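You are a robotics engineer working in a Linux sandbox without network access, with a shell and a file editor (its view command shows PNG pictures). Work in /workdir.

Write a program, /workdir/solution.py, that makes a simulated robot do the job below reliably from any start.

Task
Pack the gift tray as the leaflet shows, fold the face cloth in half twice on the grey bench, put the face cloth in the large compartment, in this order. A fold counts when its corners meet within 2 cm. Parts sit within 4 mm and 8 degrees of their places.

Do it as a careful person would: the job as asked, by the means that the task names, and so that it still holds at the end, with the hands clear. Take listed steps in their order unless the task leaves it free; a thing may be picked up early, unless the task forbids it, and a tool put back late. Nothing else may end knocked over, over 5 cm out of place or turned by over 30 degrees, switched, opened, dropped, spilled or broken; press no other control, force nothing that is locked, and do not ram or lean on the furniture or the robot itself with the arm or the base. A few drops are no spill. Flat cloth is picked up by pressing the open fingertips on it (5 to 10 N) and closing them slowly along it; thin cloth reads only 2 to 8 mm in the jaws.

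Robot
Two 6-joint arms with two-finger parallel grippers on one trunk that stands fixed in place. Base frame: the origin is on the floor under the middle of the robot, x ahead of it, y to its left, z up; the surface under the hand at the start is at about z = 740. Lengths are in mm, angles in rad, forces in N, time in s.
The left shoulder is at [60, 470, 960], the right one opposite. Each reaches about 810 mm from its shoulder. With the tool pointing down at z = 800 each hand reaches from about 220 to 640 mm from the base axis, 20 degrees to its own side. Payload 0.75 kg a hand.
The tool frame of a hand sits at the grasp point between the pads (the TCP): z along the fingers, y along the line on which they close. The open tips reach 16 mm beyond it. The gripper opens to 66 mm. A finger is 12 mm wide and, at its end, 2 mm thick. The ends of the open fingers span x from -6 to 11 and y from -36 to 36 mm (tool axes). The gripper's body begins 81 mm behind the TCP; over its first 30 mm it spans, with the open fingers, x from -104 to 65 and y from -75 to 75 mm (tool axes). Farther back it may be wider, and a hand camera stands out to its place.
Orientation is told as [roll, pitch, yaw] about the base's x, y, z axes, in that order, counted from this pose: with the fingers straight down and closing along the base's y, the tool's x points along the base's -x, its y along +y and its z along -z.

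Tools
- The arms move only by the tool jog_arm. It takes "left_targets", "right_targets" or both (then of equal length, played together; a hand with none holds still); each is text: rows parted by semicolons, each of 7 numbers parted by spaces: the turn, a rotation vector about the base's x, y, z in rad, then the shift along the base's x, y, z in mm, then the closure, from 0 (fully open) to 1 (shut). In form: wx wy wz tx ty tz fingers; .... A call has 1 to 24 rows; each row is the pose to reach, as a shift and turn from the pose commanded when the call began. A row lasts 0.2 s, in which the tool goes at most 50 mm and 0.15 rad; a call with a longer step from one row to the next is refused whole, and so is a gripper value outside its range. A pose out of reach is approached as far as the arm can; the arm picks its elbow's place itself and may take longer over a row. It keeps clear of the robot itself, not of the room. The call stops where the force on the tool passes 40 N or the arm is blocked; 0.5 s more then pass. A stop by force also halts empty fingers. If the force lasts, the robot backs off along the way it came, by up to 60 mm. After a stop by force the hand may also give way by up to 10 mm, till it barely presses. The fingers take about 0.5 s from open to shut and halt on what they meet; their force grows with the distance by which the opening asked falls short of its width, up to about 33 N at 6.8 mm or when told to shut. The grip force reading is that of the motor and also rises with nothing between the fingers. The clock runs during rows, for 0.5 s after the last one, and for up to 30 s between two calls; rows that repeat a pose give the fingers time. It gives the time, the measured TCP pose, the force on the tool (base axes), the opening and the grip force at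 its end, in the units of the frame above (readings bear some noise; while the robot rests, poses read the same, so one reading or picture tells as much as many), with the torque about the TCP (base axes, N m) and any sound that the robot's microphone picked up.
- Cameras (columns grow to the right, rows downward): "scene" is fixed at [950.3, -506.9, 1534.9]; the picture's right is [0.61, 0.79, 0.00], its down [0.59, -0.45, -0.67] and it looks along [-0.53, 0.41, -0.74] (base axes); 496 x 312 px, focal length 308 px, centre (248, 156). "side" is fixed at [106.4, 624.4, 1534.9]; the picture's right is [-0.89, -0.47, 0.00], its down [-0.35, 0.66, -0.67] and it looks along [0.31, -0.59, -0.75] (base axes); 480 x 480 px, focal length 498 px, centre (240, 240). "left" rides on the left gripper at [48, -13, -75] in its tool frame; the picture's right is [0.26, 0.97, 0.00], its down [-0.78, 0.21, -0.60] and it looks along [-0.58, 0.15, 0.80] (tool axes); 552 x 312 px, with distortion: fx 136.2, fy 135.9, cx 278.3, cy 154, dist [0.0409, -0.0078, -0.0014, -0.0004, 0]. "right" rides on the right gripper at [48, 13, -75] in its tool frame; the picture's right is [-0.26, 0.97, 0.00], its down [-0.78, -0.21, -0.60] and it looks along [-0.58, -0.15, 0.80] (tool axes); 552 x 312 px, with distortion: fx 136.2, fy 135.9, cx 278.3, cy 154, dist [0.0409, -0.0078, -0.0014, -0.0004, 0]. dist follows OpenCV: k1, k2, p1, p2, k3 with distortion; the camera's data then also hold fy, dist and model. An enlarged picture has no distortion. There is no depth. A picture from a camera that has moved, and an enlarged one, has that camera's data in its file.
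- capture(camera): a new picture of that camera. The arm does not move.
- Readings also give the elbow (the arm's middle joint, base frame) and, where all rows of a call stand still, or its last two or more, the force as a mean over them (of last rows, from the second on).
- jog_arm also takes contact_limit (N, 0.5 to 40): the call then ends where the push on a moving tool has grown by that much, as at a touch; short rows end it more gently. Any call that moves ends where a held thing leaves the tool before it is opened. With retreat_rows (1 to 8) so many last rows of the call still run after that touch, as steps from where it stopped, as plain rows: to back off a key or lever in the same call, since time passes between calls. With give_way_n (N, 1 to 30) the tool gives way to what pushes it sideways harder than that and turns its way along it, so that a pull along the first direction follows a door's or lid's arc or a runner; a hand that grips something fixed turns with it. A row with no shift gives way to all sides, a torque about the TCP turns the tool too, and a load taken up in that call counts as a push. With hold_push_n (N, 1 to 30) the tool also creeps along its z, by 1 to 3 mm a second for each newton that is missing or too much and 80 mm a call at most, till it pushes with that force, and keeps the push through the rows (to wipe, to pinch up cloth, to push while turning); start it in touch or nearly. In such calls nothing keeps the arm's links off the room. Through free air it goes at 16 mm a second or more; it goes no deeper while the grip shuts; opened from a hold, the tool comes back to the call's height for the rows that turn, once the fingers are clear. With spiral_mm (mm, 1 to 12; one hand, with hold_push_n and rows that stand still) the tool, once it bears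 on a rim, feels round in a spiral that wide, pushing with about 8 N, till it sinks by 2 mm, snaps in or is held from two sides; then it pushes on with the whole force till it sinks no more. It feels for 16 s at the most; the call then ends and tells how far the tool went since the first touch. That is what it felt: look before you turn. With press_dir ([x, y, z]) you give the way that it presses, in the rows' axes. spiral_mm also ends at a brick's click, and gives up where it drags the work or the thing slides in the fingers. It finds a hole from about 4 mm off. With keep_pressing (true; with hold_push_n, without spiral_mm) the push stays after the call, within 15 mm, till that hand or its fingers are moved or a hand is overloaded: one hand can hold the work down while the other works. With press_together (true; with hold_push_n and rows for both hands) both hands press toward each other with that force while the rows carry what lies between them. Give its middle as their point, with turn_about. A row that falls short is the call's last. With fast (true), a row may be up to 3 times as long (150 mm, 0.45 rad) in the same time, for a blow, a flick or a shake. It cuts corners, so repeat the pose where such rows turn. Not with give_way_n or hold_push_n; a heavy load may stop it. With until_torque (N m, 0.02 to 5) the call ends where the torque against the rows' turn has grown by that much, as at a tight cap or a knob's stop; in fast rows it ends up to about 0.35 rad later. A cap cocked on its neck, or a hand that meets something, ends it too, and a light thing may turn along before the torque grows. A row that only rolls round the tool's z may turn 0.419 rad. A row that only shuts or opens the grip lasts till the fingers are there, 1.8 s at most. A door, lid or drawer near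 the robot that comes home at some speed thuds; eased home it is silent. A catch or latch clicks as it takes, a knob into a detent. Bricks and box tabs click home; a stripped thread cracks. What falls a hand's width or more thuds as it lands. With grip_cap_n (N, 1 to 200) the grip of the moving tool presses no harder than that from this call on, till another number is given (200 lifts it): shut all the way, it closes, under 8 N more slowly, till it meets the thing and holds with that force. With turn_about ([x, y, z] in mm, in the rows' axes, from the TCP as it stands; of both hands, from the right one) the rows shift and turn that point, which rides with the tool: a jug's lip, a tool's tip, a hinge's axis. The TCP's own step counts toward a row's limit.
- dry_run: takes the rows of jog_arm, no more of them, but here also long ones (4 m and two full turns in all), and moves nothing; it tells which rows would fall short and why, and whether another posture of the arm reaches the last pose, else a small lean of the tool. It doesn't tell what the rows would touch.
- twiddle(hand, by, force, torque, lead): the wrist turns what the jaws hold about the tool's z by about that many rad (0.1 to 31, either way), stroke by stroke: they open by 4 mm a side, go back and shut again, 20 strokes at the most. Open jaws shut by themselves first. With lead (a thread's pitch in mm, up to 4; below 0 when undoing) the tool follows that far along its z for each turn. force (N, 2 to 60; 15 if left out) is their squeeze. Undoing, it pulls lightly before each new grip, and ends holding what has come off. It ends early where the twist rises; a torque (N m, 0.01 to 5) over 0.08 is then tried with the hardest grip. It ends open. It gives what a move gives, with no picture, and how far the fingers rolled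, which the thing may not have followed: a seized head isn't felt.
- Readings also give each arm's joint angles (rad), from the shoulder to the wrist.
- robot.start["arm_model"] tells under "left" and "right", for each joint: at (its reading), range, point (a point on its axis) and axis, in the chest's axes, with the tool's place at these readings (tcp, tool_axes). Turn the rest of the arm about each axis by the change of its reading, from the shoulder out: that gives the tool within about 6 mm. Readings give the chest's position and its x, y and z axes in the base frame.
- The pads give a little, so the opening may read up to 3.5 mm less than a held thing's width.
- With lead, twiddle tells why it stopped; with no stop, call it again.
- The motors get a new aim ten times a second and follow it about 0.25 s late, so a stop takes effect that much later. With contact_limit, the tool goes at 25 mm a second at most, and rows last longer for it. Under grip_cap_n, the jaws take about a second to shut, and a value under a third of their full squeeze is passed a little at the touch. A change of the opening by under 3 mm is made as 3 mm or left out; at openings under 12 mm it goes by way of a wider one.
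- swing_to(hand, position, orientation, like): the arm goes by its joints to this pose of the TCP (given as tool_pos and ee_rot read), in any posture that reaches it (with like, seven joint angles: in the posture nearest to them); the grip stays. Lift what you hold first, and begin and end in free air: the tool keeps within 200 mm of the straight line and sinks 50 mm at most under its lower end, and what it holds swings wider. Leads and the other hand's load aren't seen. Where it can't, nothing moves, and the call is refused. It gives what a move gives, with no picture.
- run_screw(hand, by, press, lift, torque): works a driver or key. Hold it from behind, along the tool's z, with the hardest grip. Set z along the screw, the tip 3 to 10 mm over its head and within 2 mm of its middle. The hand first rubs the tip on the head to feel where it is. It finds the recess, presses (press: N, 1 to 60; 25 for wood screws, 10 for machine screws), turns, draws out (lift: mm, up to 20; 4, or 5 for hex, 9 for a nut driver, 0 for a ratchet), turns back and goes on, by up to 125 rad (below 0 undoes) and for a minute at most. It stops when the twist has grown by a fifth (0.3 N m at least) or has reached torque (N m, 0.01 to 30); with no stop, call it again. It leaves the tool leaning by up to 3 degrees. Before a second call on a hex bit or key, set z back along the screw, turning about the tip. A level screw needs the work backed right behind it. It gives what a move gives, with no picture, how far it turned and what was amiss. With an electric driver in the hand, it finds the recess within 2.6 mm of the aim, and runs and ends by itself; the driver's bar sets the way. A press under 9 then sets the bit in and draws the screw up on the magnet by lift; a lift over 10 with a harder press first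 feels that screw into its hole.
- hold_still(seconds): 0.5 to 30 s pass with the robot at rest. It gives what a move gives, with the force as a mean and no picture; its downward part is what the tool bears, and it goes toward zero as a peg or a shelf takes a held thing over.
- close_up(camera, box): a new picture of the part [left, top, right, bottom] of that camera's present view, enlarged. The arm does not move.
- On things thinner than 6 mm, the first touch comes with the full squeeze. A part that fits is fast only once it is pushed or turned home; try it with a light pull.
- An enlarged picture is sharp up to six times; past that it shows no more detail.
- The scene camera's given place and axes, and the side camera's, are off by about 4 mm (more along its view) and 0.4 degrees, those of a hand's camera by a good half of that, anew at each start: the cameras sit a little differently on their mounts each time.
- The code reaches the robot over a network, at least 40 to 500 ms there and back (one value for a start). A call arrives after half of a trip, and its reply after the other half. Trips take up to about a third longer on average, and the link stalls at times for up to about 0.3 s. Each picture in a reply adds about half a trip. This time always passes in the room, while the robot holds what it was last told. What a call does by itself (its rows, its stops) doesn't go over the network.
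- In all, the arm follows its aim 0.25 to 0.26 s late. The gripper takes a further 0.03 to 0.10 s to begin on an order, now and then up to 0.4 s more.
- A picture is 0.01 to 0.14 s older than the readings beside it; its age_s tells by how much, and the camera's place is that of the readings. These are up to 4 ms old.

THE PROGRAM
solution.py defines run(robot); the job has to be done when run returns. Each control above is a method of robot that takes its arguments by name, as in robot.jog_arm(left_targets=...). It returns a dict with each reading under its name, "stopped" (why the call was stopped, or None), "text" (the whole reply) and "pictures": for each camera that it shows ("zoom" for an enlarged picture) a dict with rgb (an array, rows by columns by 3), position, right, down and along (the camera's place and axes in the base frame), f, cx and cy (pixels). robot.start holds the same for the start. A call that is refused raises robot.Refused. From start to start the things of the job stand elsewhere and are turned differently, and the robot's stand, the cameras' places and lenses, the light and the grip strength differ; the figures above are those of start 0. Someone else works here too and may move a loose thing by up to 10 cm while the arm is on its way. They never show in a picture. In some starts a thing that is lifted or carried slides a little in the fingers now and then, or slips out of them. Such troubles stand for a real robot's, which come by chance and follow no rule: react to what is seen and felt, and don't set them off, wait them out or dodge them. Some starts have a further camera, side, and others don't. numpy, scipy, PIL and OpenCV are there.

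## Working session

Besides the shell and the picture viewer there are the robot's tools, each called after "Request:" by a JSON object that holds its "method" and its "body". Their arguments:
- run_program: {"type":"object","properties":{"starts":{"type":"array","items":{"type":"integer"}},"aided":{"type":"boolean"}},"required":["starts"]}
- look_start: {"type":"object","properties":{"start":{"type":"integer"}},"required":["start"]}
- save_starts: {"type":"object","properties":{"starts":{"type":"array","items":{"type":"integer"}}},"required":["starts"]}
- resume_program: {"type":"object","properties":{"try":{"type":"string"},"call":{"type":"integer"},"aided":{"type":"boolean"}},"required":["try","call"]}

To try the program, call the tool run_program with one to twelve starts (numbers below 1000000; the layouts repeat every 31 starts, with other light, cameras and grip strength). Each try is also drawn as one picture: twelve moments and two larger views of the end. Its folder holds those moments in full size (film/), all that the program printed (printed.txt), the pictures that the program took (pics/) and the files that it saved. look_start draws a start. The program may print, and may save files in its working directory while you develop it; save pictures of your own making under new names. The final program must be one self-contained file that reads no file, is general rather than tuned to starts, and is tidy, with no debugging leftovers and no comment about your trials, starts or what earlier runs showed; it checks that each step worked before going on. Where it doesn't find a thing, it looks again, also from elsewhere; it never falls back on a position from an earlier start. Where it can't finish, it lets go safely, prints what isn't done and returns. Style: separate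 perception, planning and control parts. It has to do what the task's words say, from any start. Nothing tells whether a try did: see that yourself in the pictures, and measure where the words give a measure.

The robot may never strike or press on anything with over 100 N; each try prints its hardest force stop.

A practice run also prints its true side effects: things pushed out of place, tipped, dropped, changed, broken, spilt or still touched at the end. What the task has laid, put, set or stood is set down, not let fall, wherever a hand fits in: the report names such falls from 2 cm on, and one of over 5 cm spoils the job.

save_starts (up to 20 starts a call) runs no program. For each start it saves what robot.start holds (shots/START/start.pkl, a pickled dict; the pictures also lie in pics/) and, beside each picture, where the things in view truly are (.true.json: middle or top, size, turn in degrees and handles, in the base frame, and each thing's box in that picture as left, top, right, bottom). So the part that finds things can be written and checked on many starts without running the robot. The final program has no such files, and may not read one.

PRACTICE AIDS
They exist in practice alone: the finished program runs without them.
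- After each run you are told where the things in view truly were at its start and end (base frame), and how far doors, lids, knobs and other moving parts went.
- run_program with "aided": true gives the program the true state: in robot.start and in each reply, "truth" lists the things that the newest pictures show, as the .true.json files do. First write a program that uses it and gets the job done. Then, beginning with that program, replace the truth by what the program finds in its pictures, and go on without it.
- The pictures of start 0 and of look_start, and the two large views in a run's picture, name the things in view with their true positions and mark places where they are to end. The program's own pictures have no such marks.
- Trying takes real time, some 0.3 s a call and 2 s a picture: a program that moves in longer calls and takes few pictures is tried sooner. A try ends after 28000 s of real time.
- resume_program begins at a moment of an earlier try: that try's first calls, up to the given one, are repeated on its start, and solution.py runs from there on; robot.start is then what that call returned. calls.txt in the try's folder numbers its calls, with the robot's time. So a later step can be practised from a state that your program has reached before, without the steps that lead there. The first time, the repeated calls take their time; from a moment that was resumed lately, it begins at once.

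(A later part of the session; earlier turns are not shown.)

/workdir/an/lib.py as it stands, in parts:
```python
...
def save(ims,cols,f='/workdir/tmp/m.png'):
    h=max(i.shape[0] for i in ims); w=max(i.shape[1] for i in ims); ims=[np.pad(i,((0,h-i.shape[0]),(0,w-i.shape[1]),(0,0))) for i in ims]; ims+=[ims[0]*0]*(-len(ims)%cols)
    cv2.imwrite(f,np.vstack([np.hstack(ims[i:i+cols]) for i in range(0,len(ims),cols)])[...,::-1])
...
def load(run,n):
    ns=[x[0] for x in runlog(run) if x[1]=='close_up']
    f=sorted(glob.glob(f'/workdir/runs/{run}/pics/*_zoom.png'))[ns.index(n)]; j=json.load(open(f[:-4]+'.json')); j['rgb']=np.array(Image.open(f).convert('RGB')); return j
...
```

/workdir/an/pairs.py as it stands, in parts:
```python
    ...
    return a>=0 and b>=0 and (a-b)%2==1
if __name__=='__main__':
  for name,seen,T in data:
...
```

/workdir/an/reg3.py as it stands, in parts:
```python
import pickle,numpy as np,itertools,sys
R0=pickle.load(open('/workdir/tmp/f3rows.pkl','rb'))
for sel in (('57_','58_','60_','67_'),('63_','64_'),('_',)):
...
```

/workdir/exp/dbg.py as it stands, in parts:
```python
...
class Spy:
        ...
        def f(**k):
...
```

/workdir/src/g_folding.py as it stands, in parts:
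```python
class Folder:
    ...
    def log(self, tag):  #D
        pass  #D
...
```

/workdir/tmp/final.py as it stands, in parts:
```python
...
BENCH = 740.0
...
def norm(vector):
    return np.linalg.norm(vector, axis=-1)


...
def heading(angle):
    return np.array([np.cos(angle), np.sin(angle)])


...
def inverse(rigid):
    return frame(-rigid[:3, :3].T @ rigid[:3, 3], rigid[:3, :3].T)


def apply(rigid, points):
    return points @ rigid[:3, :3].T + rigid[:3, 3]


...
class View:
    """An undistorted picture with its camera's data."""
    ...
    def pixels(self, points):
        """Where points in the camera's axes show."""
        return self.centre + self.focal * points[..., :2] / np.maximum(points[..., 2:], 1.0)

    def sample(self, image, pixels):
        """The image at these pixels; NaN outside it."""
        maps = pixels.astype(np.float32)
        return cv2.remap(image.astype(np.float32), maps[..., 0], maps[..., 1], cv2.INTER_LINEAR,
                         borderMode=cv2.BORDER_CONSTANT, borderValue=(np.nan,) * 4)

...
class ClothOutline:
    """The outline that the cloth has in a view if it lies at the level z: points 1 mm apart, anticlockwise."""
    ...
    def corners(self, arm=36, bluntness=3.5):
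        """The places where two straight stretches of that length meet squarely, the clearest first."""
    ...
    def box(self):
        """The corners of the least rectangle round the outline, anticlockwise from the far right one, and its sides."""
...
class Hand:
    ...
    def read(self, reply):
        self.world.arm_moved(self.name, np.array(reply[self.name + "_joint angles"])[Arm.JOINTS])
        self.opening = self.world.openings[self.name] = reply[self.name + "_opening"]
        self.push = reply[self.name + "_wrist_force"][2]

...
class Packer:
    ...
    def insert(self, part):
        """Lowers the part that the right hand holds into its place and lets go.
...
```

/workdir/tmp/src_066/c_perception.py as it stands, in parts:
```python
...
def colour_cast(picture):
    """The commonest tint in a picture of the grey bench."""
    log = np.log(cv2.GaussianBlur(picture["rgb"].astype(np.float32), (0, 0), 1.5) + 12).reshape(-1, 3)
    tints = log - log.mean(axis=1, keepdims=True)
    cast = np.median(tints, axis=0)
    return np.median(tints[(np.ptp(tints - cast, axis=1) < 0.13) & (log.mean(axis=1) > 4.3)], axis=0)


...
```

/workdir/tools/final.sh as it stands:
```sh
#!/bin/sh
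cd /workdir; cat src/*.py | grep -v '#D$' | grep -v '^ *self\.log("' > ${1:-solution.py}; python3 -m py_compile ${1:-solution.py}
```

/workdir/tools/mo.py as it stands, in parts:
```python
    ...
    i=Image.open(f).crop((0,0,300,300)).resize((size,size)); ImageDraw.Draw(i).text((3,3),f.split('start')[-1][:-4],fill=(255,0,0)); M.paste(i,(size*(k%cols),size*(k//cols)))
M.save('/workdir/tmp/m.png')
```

```bash
cd /workdir && cat src/c_perception2.py; grep -n "class Eyes" -A45 src/*.py | cut -d- -f3- | head -70; grep -n "class Plan" -A32 src/c_perception.py; grep -n "def viewpoint" -A16 src/d_planning.py
```

```text
class Corner:
    """A square corner of the cloth. The cloth fills the quarter turn that follows yaw; a low flaw marks a clear one."""

    def __init__(self, place, yaw, flaw=0.0):
        self.place, self.yaw, self.flaw = place, yaw, flaw

    def at(self, first, second):
        """The place that lies so far along its first and its second edge."""
        return self.place + first * heading(self.yaw) + second * heading(self.yaw + np.pi / 2)


class ClothOutline:
    """The outline that the cloth has in a view if it lies at the level z: points 1 mm apart, anticlockwise."""

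    def __init__(self, view, camera, centre, radius, z):
        plan = Plan(centre - radius, centre + radius, 1.0)
        mask = (plan.drawn(view, camera, view.coloured(["purple"]), z) > 0.5).astype(np.uint8)
        mask = cv2.morphologyEx(cv2.morphologyEx(mask, cv2.MORPH_CLOSE, plan.disc(5)), cv2.MORPH_OPEN, plan.disc(3))
        self.area = float(mask.sum())
        self.points, self.clear = np.zeros((0, 2)), np.zeros(0, bool)
        if self.area < 600:
            return
        points = ndimage.gaussian_filter1d(plan.outlines(mask)[0][::-1], 1.2, axis=0, mode="wrap")
        lengths = np.r_[0, np.cumsum(norm(np.diff(points, axis=0)))]
        self.points = np.array([np.interp(np.arange(lengths[-1]), lengths, column) for column in points.T]).T
        outward = unit(np.roll(self.points, -3, axis=0) - np.roll(self.points, 3, axis=0))[:, ::-1] * [1, -1]
        beside = np.c_[self.points + 6 * outward, np.full(len(outward), z)]
        level = view.sample((view.log - view.white).mean(axis=2), view.pixels(apply(inverse(camera), beside))[None])[0]
        self.clear = (level > -0.82) & (abs(self.points - centre) < radius - 3).all(axis=1)

    def corners(self, arm=36, bluntness=3.5):
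        """The places where two straight stretches of that length meet squarely, the clearest first."""
        count = len(self.points)
        if count < 3 * arm:
            return []
        lines, flaws = [], 0.0
        for way in (1, -1):
            index = (np.arange(count)[:, None] + way * np.arange(int(1.5 * bluntness) + 1, arm)) % count
            stretch = self.points[index]
            middle = stretch.mean(axis=1)
            along = unit(np.einsum("k,nkc->nc", np.linspace(-1, 1, index.shape[1]), stretch))
            lines.append((middle, along))
            bend = abs(cross(along[:, None], stretch - middle[:, None])).max(axis=1)
            flaws = flaws + (bend / 2.0) ** 2 + 12 * (1 - self.clear[index].mean(axis=1))
        (first_middle, first), (second_middle, second) = lines
        sine = cross(first, second)
        places = first_middle + first * (cross(second_middle - first_middle, second) / np.maximum(sine, 0.1))[:, None]
        skew = np.arctan2(sine, (first * second).sum(axis=1)) - np.pi / 2
        flaws = flaws + (skew / 0.2) ** 2 + (norm(places - self.points) / bluntness) ** 2
        best = np.flatnonzero((flaws < 9) & (flaws == ndimage.minimum_filter1d(flaws, arm, mode="wrap")))
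        return sorted((Corner(places[k], angle_of(first[k]) + skew[k] / 2, flaws[k]) for k in best),
                      key=lambda corner: corner.flaw)

    def edge_at(self, place, outward, length, reach):
        """The place, moved outward or inward on to the outline's stretch of that length around it, if that is seen."""
        offsets = self.points[self.clear] - place
        offsets = offsets[(abs(cross(outward, offsets)) < length / 2) & (abs(offsets @ outward) < reach)] @ outward
        return place + np.median(offsets) * outward if len(offsets) > 12 else place

    def box(self):
        """The corners of the least rectangle round the outline, anticlockwise from the far right one, and its sides."""
        centre, sides, degrees = cv2.minAreaRect(self.points.astype(np.float32))
        yaw = wrap(np.radians(degrees), np.pi / 2)
        sides = np.array(sides if abs(wrap(np.radians(degrees) - yaw, np.pi)) < 1 else sides[::-1])
        corners = [Corner(centre + x * sides[0] / 2 * heading(yaw) + y * sides[1] / 2 * heading(yaw + np.pi / 2),
                          yaw + (k + 1) * np.pi / 2) for k, (x, y) in enumerate(((1, -1), (1, 1), (-1, 1), (-1, -1)))]
        return corners, sides
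src/c_perception.py:494:class Eyes:
    """Takes pictures."""

    def __init__(self, robot, world):
        self.robot, self.world = robot, world
        self.casts = {camera: colour_cast(picture) for camera, picture in robot.start["pictures"].items()}

    def look(self, camera, points=None, margin=12):
        """A picture of the camera's whole view, or of the part in which the points show."""
        first = self.robot.start["pictures"][camera]
        size = np.array(first["rgb"].shape[1::-1], float)
        low, high = np.zeros(2), size
        if points is not None:
            place = self.world.tool(camera) @ self.world.mounts[camera] if camera in HANDS else camera_frame(first)
            seen = apply(inverse(place), points)
            pixels = [first["cx"], first["cy"]] + first["f"] * seen[:, :2] / np.maximum(seen[:, 2:], 10)
            low, high = (pixels.min(axis=0) - margin).clip(0, size), (pixels.max(axis=0) + margin).clip(0, size)
            half = size / 2 * np.clip(max((high - low) / size), 0.3, 1.0)
            middle = ((low + high) / 2).clip(half, size - half)
            low, high = middle - half, middle + half
        reply = self.robot.close_up(camera=camera, box=[round(float(value), 1) for value in (*low, *high)])
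        return View(camera, reply["pictures"]["zoom"], self.casts[camera], self.world.joints.get(camera),
                    self.world.openings.get(camera))
54:class Plan:
55-    """A map of the bench as seen from above."""
56-
57-    def __init__(self, low, high, cell):
58-        self.low, self.cell = np.array(low, float), cell
59-        self.places = np.stack(np.meshgrid(*(np.arange(a, b, cell) for a, b in zip(low, high))), axis=-1)
60-
61-    def drawn(self, view, camera, image, z):
62-        """The image laid on the level z; NaN where the view does not reach."""
63-        points = np.concatenate([self.places, np.full(self.places.shape[:2] + (1,), z)], axis=-1)
64-        return view.sample(image, view.pixels(apply(inverse(camera), points)).clip(-9, 9999))
65-
66-    def disc(self, diameter):
67-        return cv2.getStructuringElement(cv2.MORPH_ELLIPSE, (int(diameter / self.cell) | 1,) * 2)
68-
69-    def outlines(self, mask):
70-        """The outlines of the mask's patches, the largest first."""
71-        found = cv2.findContours(mask.astype(np.uint8), cv2.RETR_EXTERNAL, cv2.CHAIN_APPROX_NONE)[0]
72-        return [self.low + self.cell * c[:, 0] for c in sorted(found, key=cv2.contourArea, reverse=True)]
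73-
74-
75-def stencils(shape, yaw, cell):
76-    """Pairs of masks: where the shape's colour should show from above, and where it should not."""
77-    border = 20 if shape is TRAY else 11
78-    half = int((norm(shape.size[:2]) / 2 + border) / cell) + 1
79-    grid = np.stack(np.meshgrid(*[np.arange(-half, half + 1) * cell] * 2), axis=-1)
80-    x, y = grid @ heading(yaw), grid @ heading(yaw + np.pi / 2)
81-    beyond = norm(grid) - 19 if shape is LIGHT else np.maximum(abs(x) - shape.size[0] / 2, abs(y) - shape.size[1] / 2)
82-    inside, outside = beyond < -1, (beyond > 3) & (beyond < border)
83-    if shape is not TRAY:
84-        return [(inside, outside)]
85-    insert = (abs(x - WELLS_X) < 46) & (abs(y) < 104)
86-    cut_out = (abs(x - WELLS_X) < 27) & (abs(y) < 49)
33:def viewpoint(arm, place, distance, yaw=None):
34-    """The most upright pose in which a hand's camera has a place on the bench in clear view."""
35-    bearing = arm.bearing(place)
36-    for lean in np.arange(0, 1.0, 0.04):
37-        pose = drawn_back(make_pose(place, BENCH, bearing if yaw is None else yaw, lean * heading(bearing)), distance)
38-        pose[:3] -= (36 - 0.1 * distance) * tool_frame(pose)[:3, 0]
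39-        if arm.stretch(pose) <= REACH:
40-            break
41-    return turned_near(pose, arm)
42-
43-
44-def run_up(arm, pose):
45-    """A pose aslant above the given one. Coming from there, the joints' friction and play act alike each time."""
46-    outward, sideways = heading(arm.bearing(pose)), heading(arm.bearing(pose) + np.pi / 2)
47-    return pose + np.r_[np.clip(REACH - arm.stretch(pose), 0, 5) * outward + 8 * sideways, 16, 0.05, -0.03 * sideways]
48-
49-
```

```bash
cd /workdir && grep -n "class View" -A42 src/c_perception.py; cat an/box.py; cat an/tab.py | head -40
```

```text
5:class View:
6-    """An undistorted picture with its camera's data; cast is the tint that this camera gives to grey things."""
7-
8-    def __init__(self, camera, picture, cast, joints=None, opening=None):
9-        self.camera, self.joints, self.opening = camera, joints, opening
10-        self.read_frame = camera_frame(picture)
11-        self.focal, self.centre = picture["f"], np.array([picture["cx"], picture["cy"]]) - 0.5
12-        self.rgb = cv2.GaussianBlur(picture["rgb"].astype(np.float32), (0, 0), 0.7)
13-        self.log = np.log(self.rgb + 12)
14-        tint, level = np.ptp(self.log - cast, axis=2), self.log.mean(axis=2)
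15-        grey = (tint < 0.13) & (level > 4.3)
16-        self.white = np.median(self.log[grey], axis=0) if grey.mean() > 0.03 else 5.0 + cast
17-        dark = (level < min(self.white.mean() - 0.62, 4.35)) & (tint < 0.2)
18-        self.robot = cv2.dilate(cv2.morphologyEx(dark.astype(np.uint8), cv2.MORPH_OPEN, np.ones((5, 5))),
19-                                np.ones((5, 5)))
20-
21-    def pixels(self, points):
22-        """Where points in the camera's axes show."""
23-        return self.centre + self.focal * points[..., :2] / np.maximum(points[..., 2:], 1.0)
24-
25-    def sample(self, image, pixels):
26-        """The image at these pixels; NaN outside it."""
27-        maps = pixels.astype(np.float32)
28-        return cv2.remap(image.astype(np.float32), maps[..., 0], maps[..., 1], cv2.INTER_LINEAR,
29-                         borderMode=cv2.BORDER_CONSTANT, borderValue=(np.nan,) * 4)
30-
31-    def coloured(self, colours):
32-        """Mask of the pixels of some colour classes."""
33-        log = cv2.GaussianBlur(self.log, (0, 0), 0.7) - self.white
34-        red, blue, level = log[..., 0] - log[..., 1], log[..., 2] - log[..., 1], log.mean(axis=2)
35-        masks = {"teal": (red < -0.13) & (blue > -0.2) & (blue < 0.1),
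36-                 "brown": (red - blue > 0.24) & (red > 0.06) & (blue < -0.11) & (blue < -0.6 * red),
37-                 "pink": (red > 0.11) & (blue > -0.4 * red - 0.05) & (blue < 0.55 * red),
38-                 "purple": (blue > 0.14) & (red > 0.06) & (blue > 0.9 * red)}
39-        return np.any([masks[colour] for colour in colours], axis=0) & (level > -1.45)
40-
41-
42-def colour_cast(picture):
43-    """The commonest tint in a picture of the grey bench."""
44-    log = np.log(cv2.GaussianBlur(picture["rgb"].astype(np.float32), (0, 0), 1.5) + 12).reshape(-1, 3)
45-    tints = log - log.mean(axis=1, keepdims=True)
46-    cast = np.median(tints, axis=0)
47-    return np.median(tints[(np.ptp(tints - cast, axis=1) < 0.13) & (log.mean(axis=1) > 4.3)], axis=0)
import glob,re,sys,numpy as np
for f in sorted(glob.glob('/workdir/runs/05[4-9]*/out.txt')+glob.glob('/workdir/runs/06*/out.txt')):
    if int(f.split('/')[-2][:3])<int(sys.argv[2]): continue
    L=open(f).read().split('\n'); seen=set()
    for i,l in enumerate(L):
        if l.startswith(sys.argv[1]):
            b=[x for x in L[max(0,i-4):i] if x.startswith('  box')]
            if not b: continue
            v=[float(x) for x in re.findall(r'[\d.]+',b[-1])]
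            if len(v)<4: continue
            if sys.argv[1]=='STATE1':
                C=np.array(eval(re.search(r'(\[\[.*?\]\])',l).group(1))); 
                if C.shape!=(4,3): continue
                o=np.argsort(C[:,1]); e=[np.linalg.norm((C[o[k]]-C[o[k+1]])[:2]) for k in (0,2)]
                t='R %2.0f L %2.0f'%tuple(e)
            else: t=''.join(re.findall(r'SPREAD \d+',l))
            print(f.split('/')[-2],'area %5d sides %3.0f %3.0f fill %.3f'%(v[0],v[1],v[2],v[0]/v[1]/v[2]),t)
import sys,glob,re,pickle,numpy as np
np.set_printoptions(linewidth=200)
def states(run):
    log=pickle.load(open(run+'/log.pkl','rb')); T={}; last=None
    for n,name,k,r in log:
        c=[x for x in r.get('truth') or [] if x['name']=='face cloth']
        if c: last=np.array(c[0]['own_corners'])
        T[n]=(last,r)
    ev=[]
    for l in open(run+'/out.txt'):
        m=re.match(r'(\w+) +n(\d+) t',l)
        if m: ev.append((m.group(1),int(m.group(2)),l))
    return T,ev
def fmt(v): return '%3d,%3d'%tuple(np.round(v[:2]))
for pat in sys.argv[1:]:
  for run in sorted(glob.glob('/workdir/runs/'+pat)):
    try: T,ev=states(run)
    except Exception as e: continue
    tags=[e[0] for e in ev]
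    if 'arc' not in tags: continue
    i=tags.index('arc')
    if 'STATE1' not in tags[:i] or 'pinched' not in tags[:i]: continue
    s1=max(k for k in range(i) if tags[k]=='STATE1'); p=max(k for k in range(i) if tags[k]=='pinched')
    C=T[ev[s1][1]][0]
    # order: a=lower left, b=lower right, c=upper right, d=upper left
    L=np.argsort(C[:,1]); r=L[:2][np.argsort(C[L[:2],2])]; l=L[2:][np.argsort(C[L[2:],2])]; a,d,b,c=l[0],l[1],r[0],r[1]
    P=T[ev[p][1]][0]
    op=lambda k: float(re.findall(r'o([\d.]+) Fz',ev[k][2])[-1])
    txt='%-12s f1 L %s R %s | pin dy %3d %3d %3d off %3d o%4.1f %4.1f'%(run[-11:],fmt(C[d]-C[a]),fmt(C[c]-C[b]),P[a,1]-C[a,1],P[b,1]-C[b,1],P[c,1]-C[c,1],P[c,1]-P[b,1],op(p),op(i))
    for k in [k for k in range(i,len(tags)) if tags[k]=='STATE2'][:2]:
        E=T[ev[k][1]][0]; txt+=' | %s %s %s S%2.0f'%(fmt(E[d]-E[a]),fmt(E[c]-E[a]),fmt(E[b]-E[a]),np.linalg.norm(E[:,None,:2]-E[:,:2],axis=2).max())
    print(txt)
```

```bash
cd /workdir && cat > an/st2.py <<'P'
import sys,glob,re,pickle,numpy as np,cv2
sys.path.insert(0,'/workdir/tmp')
import os
os.system('cd /workdir; tools/final.sh tmp/final.py')
from final import *
from PIL import Image,ImageDraw
def mkview(rgb,focal,centre):
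    v=View.__new__(View); v.rgb=rgb.astype(np.float32); v.focal=focal; v.centre=centre; v.log=np.log(v.rgb+12)
    cast=colour_cast(dict(rgb=rgb))
    tint,level=np.ptp(v.log-cast,axis=2),v.log.mean(axis=2); grey=(tint<.13)&(level>4.3)
    v.white=np.median(v.log[grey],axis=0); return v
def samples(pats,which=0):
  for pat in pats:
    for run in sorted(glob.glob('/workdir/runs/'+pat)):
        try: o=open(run+'/out.txt').read()
        except: continue
        m=re.findall(r'^STATE2 +n(\d+)',o,re.M)
        if len(m)<=which: continue
        n=int(m[which]); fs=[f for f in sorted(glob.glob(run+'/v*_right.pkl')) if int(f.split('/')[-1][1:4])<=n]
        if not fs: continue
        rgb,cam,focal,centre,truth=pickle.load(open(fs[-1],'rb'))
        c=[x for x in truth or [] if x['name']=='face cloth']
        if not c: continue
        C=np.array(c[0]['own_corners']); C=C[np.argsort(C[:,2])]
        S=norm(C[:,None,:2]-C[:,:2]).max()
        if S>60: continue
        e=re.findall(r'^END.*SPREAD (\d+)',o,re.M)
        yield run.split('/')[-1],mkview(rgb,focal,centre),cam,C,S,np.array(c[0]['centre']),int(e[0]) if e else -1
if __name__=='__main__':
    ims=[]
    for name,v,cam,C,S,cen,end in samples(sys.argv[1:]):
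        o=ClothOutline(v,cam,cen[:2],230,BENCH+13.5); corners,sides=o.box(); k=corners[1]
        g=np.arange(-10,70,.5); A,B=np.meshgrid(g,g)
        P=k.place+A[...,None]*heading(k.yaw)+B[...,None]*heading(k.yaw+np.pi/2)
        L=v.sample(v.log.mean(2),v.pixels(apply(inverse(cam),np.dstack([P,np.full(A.shape,BENCH+20)]))))
        L=L-np.median(L[60:,60:]); im=np.clip(128+L*700,0,255).astype(np.uint8).T
        im=Image.fromarray(cv2.resize(im,None,fx=1.25,fy=1.25)).convert('RGB'); d=ImageDraw.Draw(im)
        for p,col in zip(C,('lime','red','orange','cyan')):
            # project true corner on the level
            p2=cam[:3,3]+(p-cam[:3,3])*(BENCH+20-cam[2,3])/(p[2]-cam[2,3])
            a,b=(p2[:2]-k.place)@heading(k.yaw),(p2[:2]-k.place)@heading(k.yaw+np.pi/2); x,y=(b+10)*2.5,(a+10)*2.5; d.ellipse([x-2,y-2,x+2,y+2],outline=col)
        d.text((70,185),'%s S%d/%d'%(name.replace('start',''),S,end),fill='yellow'); ims.append((max(S,end),im))
    ims.sort(key=lambda x:-x[0]); n=7; W=Image.new('RGB',(200*n,200*((len(ims)+n-1)//n)))
    for i,(S,im) in enumerate(ims): W.paste(im,(200*(i%n),200*(i//n)))
    W.save('/workdir/tmp/m.png')
P
python3 an/st2.py '057*' '058*' '060*' '063*' '064*' '067*'
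```

```text
(no output)
```

View /workdir/tmp/m.png

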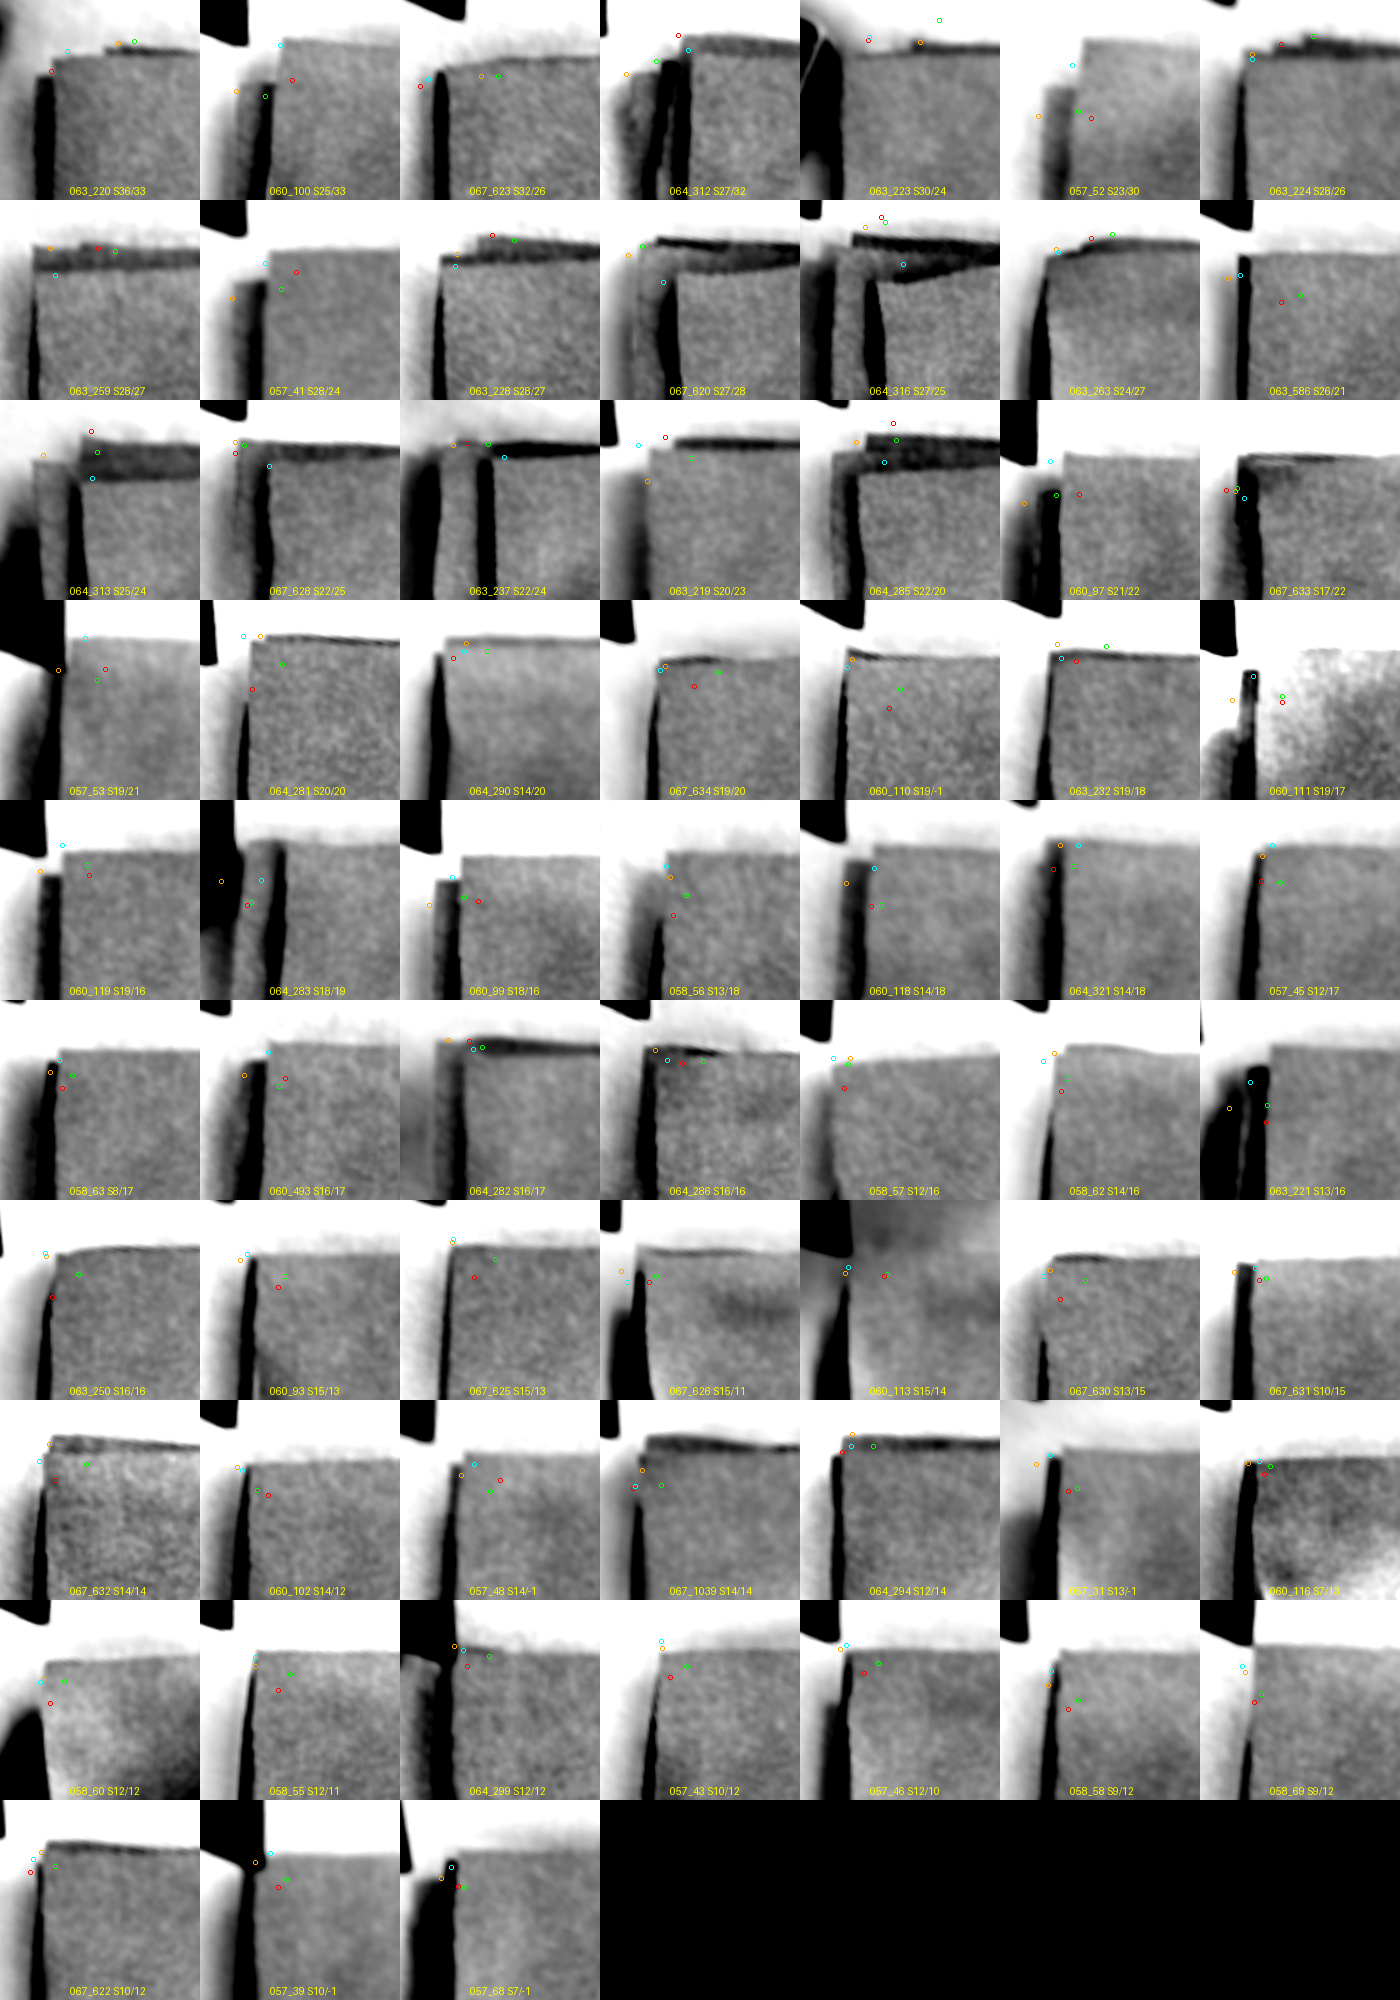

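```bash
cd /workdir && python3 an/tab.py '067*' '064*'; python3 an/stow.py '067*'; cat runs/065_start1033/printed.txt | tail -5; ls runs/065_start1033 runs/065_start1033/pics | head -20; grep -n "o\[" /dev/null; python3 - <<'P'
import re,glob
for r in sorted(glob.glob('/workdir/runs/067*')):
    o=open(r+'/out.txt').read()
    print(r[-12:],re.findall(r'^END.*',o,re.M)[0][:120])
P
```

```text
7_start1039  f1 L  -4,  9 R  12, 14 | pin dy -12 -11 -11 off  14 o 8.7  7.4 |  -4, 10   2,  5 -12,  4 S14 |  -4, 13   0, 12  -9,  4 S14
67_start620  f1 L  -6,  6 R  10, 14 | pin dy  -4  -4  -5 off  13 o 9.2  9.0 |  -5,  5 -11,  2 -25,-12 S28 |  -6,  3 -13,  0 -19,-20 S28
67_start622  f1 L  -5,  9 R  11, 16 | pin dy -11 -12 -13 off  15 o 8.5  7.5 |  -5,  9   1,  3  -8,  3 S10 |  -4, 10   0,  6  -5, -2 S12
67_start623  f1 L  -4,  5 R   9,  6 | pin dy  -8 -12 -13 off   5 o 7.7  6.8 |  -3,  5  -8, 31 -12, 20 S32 |  -4,  7  -8, 25  -8, 12 S26
67_start625  f1 L -10,  7 R   9, 15 | pin dy  -5  -8 -10 off  13 o 7.5  6.5 |  -9,  8   3, 15  -2, 11 S15 |  -7, 11   3, 12   1,  4 S13
67_start626  f1 L  -5,  1 R   8, 13 | pin dy -10 -14 -12 off  15 o 7.1  6.2 |  -5,  1  -6,  9 -15,  3 S15 |  -4,  4  -5,  7  -9, -3 S11
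67_start628  f1 L  -8,  3 R   9, 14 | pin dy  -6 -10 -15 off   9 o 7.3  6.5 |  -7,  2  -6,  0 -17,-14 S22 |  -6,  2  -6, -7 -11,-22 S25
67_start630  f1 L -10,  8 R   8, 14 | pin dy -11 -14 -11 off  17 o 7.0  6.0 | -10,  9   0, 12  -7, 12 S14 |  -8, 13   1, 12  -1,  7 S15
67_start631  f1 L  -5, -1 R   4, 12 | pin dy -12 -13 -18 off   7 o 8.2  7.0 |  -5,  0  -7,  7  -8, -3 S10 |  -3,  2  -6,  5  -3,-10 S15
67_start632  f1 L  -9,  9 R  14, 15 | pin dy  -9  -8 -10 off  13 o 6.7  5.9 |  -8, 12   5, 12  -7, 13 S15 |  -8,  4   5,  8   1,  2 S14
67_start633  f1 L  -4,  2 R   6, 14 | pin dy  -9 -12 -16 off  10 o 7.4  4.4 |  -4,  3  -7, -2 -16, -8 S18 |  -4,  4  -7, -7 -11,-17 S22
67_start634  f1 L  -8,  8 R  13, 16 | pin dy -12 -12 -12 off  16 o 7.5  6.9 |  -7,  9   0, 19  -9, 16 S19 |  -6, 10  -3, 20  -5, 12 S20
64_start281  f1 L  -9, 13 R   5, 18 | pin dy  -9  -9 -10 off  17 o 6.6  5.9 | -10, 13  10,  7   3, 10 S21 | -12, 16   7, 13   2,  8 S20
64_start282  f1 L  -2,  2 R   5,  5 | pin dy -11 -10  -5 off  10 o10.0  8.8 |  -1,  3  -7,  7 -14, -7 S16 |  -1,  4  -8,  5 -10,-10 S17
64_start283  f1 L  -4, -2 R   3,  4 | pin dy -12 -14  -9 off   9 o 8.9  7.0 |  -4,  0   4,  9   1, -9 S18 |  -2, -1   3,  2   6,-17 S19
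64_start285  f1 L   3, -1 R   9,  0 | pin dy -12 -11  -6 off   5 o 8.7  6.9 |   3,  0  -9, 12 -19, -2 S22 |   2,  3  -9, 12 -17, -4 S20
64_start286  f1 L  -4,  5 R   2, 10 | pin dy -13 -11  -9 off  12 o 8.1  6.6 |  -4,  7  -2, 16 -10,  8 S16 |  -4,  3  -5, 11  -9, -4 S16
64_start290  f1 L  -9, 10 R   8, 20 | pin dy -14 -12 -11 off  21 o 7.7  6.1 |  -9, 11  -3,  6 -12,  3 S14 |  -9, 14  -1,  0  -7, -6 S20
64_start294  f1 L  -6, 11 R   9, 11 | pin dy -13 -10 -11 off  10 o 7.7  6.6 |  -6, 11   0,  6 -11,  3 S13 |  -6, 12  -1,  6  -7, -2 S14
64_start299  f1 L  -8,  8 R   4,  7 | pin dy -14 -15 -14 off   8 o 6.3  6.0 |  -7,  8  -1, 12  -7,  6 S12 |  -6, 10  -1, 12  -3,  1 S12
64_start312  f1 L -11, 10 R   5, 17 | pin dy -10 -13 -11 off  19 o 7.2  4.5 | -10, 10   7,-11  -5,-17 S27 | -10, 11   6,-11  -2,-20 S32
64_start313  f1 L   3,  0 R  11,  2 | pin dy -10 -10  -9 off   3 o10.5  9.0 |   3,  0 -15, 13 -21, -8 S25 |   4,  0 -12,  9 -17,-11 S24
64_start316  f1 L  -2, -1 R   9,  7 | pin dy -12  -3  -7 off   3 o 7.2  5.6 |  -2,  0 -10,  5 -25,-12 S28 |   0,  0 -12,  6 -19,-16 S25
64_start321  f1 L  -5,  5 R   7,  8 | pin dy -11 -11  -6 off  13 o 8.5  7.5 |  -6,  6   2,  2  -4, -8 S14 |  -4,  6   2,  2   0,-12 S18
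67_start1039 ['VARIANT (8, 22)']  11  11  14  17  15  21  20  21 | e_y   0   0  -2  -1   2   1   2   1 | e_x  -3  -3  -3  -2  -2  -2  -2  -2 9.7 9.2
067_start620 ['VARIANT (12, 52)']  19  19  21  23  20  23  23  23 | e_y  -7  -7  -8 -11  -9 -11 -11 -11 | e_x -15 -15 -15 -12 -13 -14 -13 -13 10.8 9.2
067_start622 ['VARIANT (8, 22)']   9   9  13  14  11  18  17  18 | e_y  -1  -1  -2  -3   0  -2  -2  -3 | e_x  -1  -1  -1  -1  -1   0   0   0 9.4 9.3
067_start623 ['VARIANT (12, 52)']  16  16  18  18  16  20  20  20 | e_y  23  23  22  20  20  15  15  15 | e_x  -8  -8  -9 -12  -8  -6  -6  -6 10.3 9.9
067_start625 ['VARIANT (26, 58)']  12  11  14  13  10  19  18  19 | e_y   9   9   8   7   7   2   3   2 | e_x   5   5   5   3   3   5   5   5 8.8 8.5
067_start626 ['VARIANT (12, 52)']   7   7   9  11   5  10  11  14 | e_y   5   5   5   4   6   2   2   0 | e_x  -8  -8  -9  -9  -7  -6  -6  -5 8.7 8.4
067_start628 ['VARIANT (26, 58)']  16  16  16  17  12  15  15  17 | e_y  -8  -7  -8  -9 -11 -15 -14 -15 | e_x  -8  -8  -8  -7  -7  -7  -6  -5 10.9 10.1
067_start630 ['VARIANT (12, 52)']   9   9  10  12  12  17  16  18 | e_y   7   7   7   7   7   3   4   3 | e_x   1   1   1   0   2   3   3   4 9.2 8.8
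067_start631 ['VARIANT (26, 58)']  10  11  12  12  10  13  14  17 | e_y   2   2   1   0   1  -1  -2  -3 | e_x  -5  -5  -5  -6  -5  -4  -4  -3 9.0 8.8
067_start632 ['VARIANT (26, 58)']  11  10  11  12   1   6   6  10 | e_y   6   7   6   8   5   5   5   3 | e_x   3   3   2   2   4   5   5   7 10.4 10.0
067_start633 ['VARIANT (12, 52)']   9   9  10  14   8  13  13  14 | e_y  -6  -6  -8 -11 -11 -13 -13 -14 | e_x  -9  -9  -8  -7  -6  -7  -7  -7 8.7 8.5
067_start634 ['VARIANT (12, 52)']  12  12  13  15  12  19  18  18 | e_y  13  13  11  11  13  11  11  11 | e_x  -1  -1  -2  -5  -3  -1  -1  -1 9.0 8.7
Lx Ly Cx Cy ex ey; STATE2 under scooped gate over in free
[[ 0.   0.   0.   0.   0.   0. ]
 [ 0.   0.   0.   0.   0.   0. ]
 [ 0.   0.   0.   2.  -0.5 -1. ]
 [-1.  -1.  -1.5  3.  -0.8 -1.5]
 [ 0.   1.5 -1.5 -1.   0.5 -1. ]
 [ 0.5  1.5 -4.5  3.   1.2 -3.8]
 [ 1.   1.5 -4.5  3.   2.  -3.8]
 [ 1.   1.5 -5.   5.   2.5 -5. ]]
[[0.  0.  0.  0.  0.  0. ]
 [0.  0.3 0.3 0.4 0.1 0.3]
 [0.6 0.6 0.9 1.  0.6 0.6]
 [1.5 0.8 2.6 2.  2.  1.5]
 [0.9 3.  2.  2.4 1.3 2. ]
 [0.9 3.2 1.6 2.5 0.9 2.9]
 [0.9 3.1 1.8 2.2 0.9 2.8]
 [1.  3.1 1.5 2.  1.2 2.8]]
[-6.   6.1  8.7  5.7 -4.2  3.5] [2.1 3.8 3.8 5.2 5.7 8.8]
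runs/065_start1033:
calls.txt
film
film.png
pics
printed.txt
solution.py

runs/065_start1033/pics:
000_left.json
000_left.png
000_right.json
000_right.png
000_scene.json
000_scene.png
000_side.json
000_side.png
001_zoom.json
001_zoom.png
002_zoom.json
67_start1039 END      n497 t626 [547, -287, 747] rel [[-4, 13, 7], [0, 12, 12], [-9, 4, 25]] 0.26 777.0 SPREAD 14
067_start620 END      n458 t628 [595, -281, 749] rel [[-6, 3, 4], [-13, 0, 12], [-19, -20, 18]] 0.27 782.0 SPREAD 28 | l [ 296.7  247
067_start622 END      n451 t577 [542, -281, 747] rel [[-4, 10, 7], [0, 6, 12], [-5, -2, 23]] 0.26 777.0 SPREAD 12
067_start623 END      n420 t641 [543, -193, 748] rel [[-4, 7, 5], [-8, 25, 12], [-8, 12, 20]] 0.27 776.0 SPREAD 26
067_start625 END      n423 t610 [556, -302, 747] rel [[-7, 11, 7], [3, 12, 12], [1, 4, 24]] 0.27 778.0 SPREAD 13 | l [ 297.6  249.4 1
067_start626 END      n596 t978 [606, -298, 748] rel [[-4, 4, 5], [-5, 7, 14], [-9, -3, 24]] 0.26 774.0 SPREAD 11 | l [ 298.2  246.1 
067_start628 END      n365 t649 [551, -336, 748] rel [[-6, 2, 8], [-6, -7, 14], [-11, -22, 19]] 0.27 785.0 SPREAD 25 | l [ 301.1  248
067_start630 END      n439 t605 [551, -297, 747] rel [[-8, 13, 5], [1, 12, 10], [-1, 7, 18]] 0.26 778.0 SPREAD 15 | l [ 298.5  250.  
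067_start631 END      n448 t597 [597, -290, 748] rel [[-3, 2, 8], [-6, 5, 16], [-3, -10, 21]] 0.26 780.0 SPREAD 15 | l [ 297.9  247.9
067_start632 END      n482 t681 [599, -405, 747] rel [[-8, 4, 5], [5, 8, 9], [1, 2, 18]] 0.26 779.0 SPREAD 14
067_start633 END      n432 t619 [551, -332, 747] rel [[-4, 4, 9], [-7, -7, 12], [-11, -17, 26]] 0.26 779.0 SPREAD 22 | l [ 297.6  251
067_start634 END      n437 t587 [599, -251, 747] rel [[-6, 10, 5], [-3, 20, 10], [-5, 12, 23]] 0.27 778.0 SPREAD 20
```

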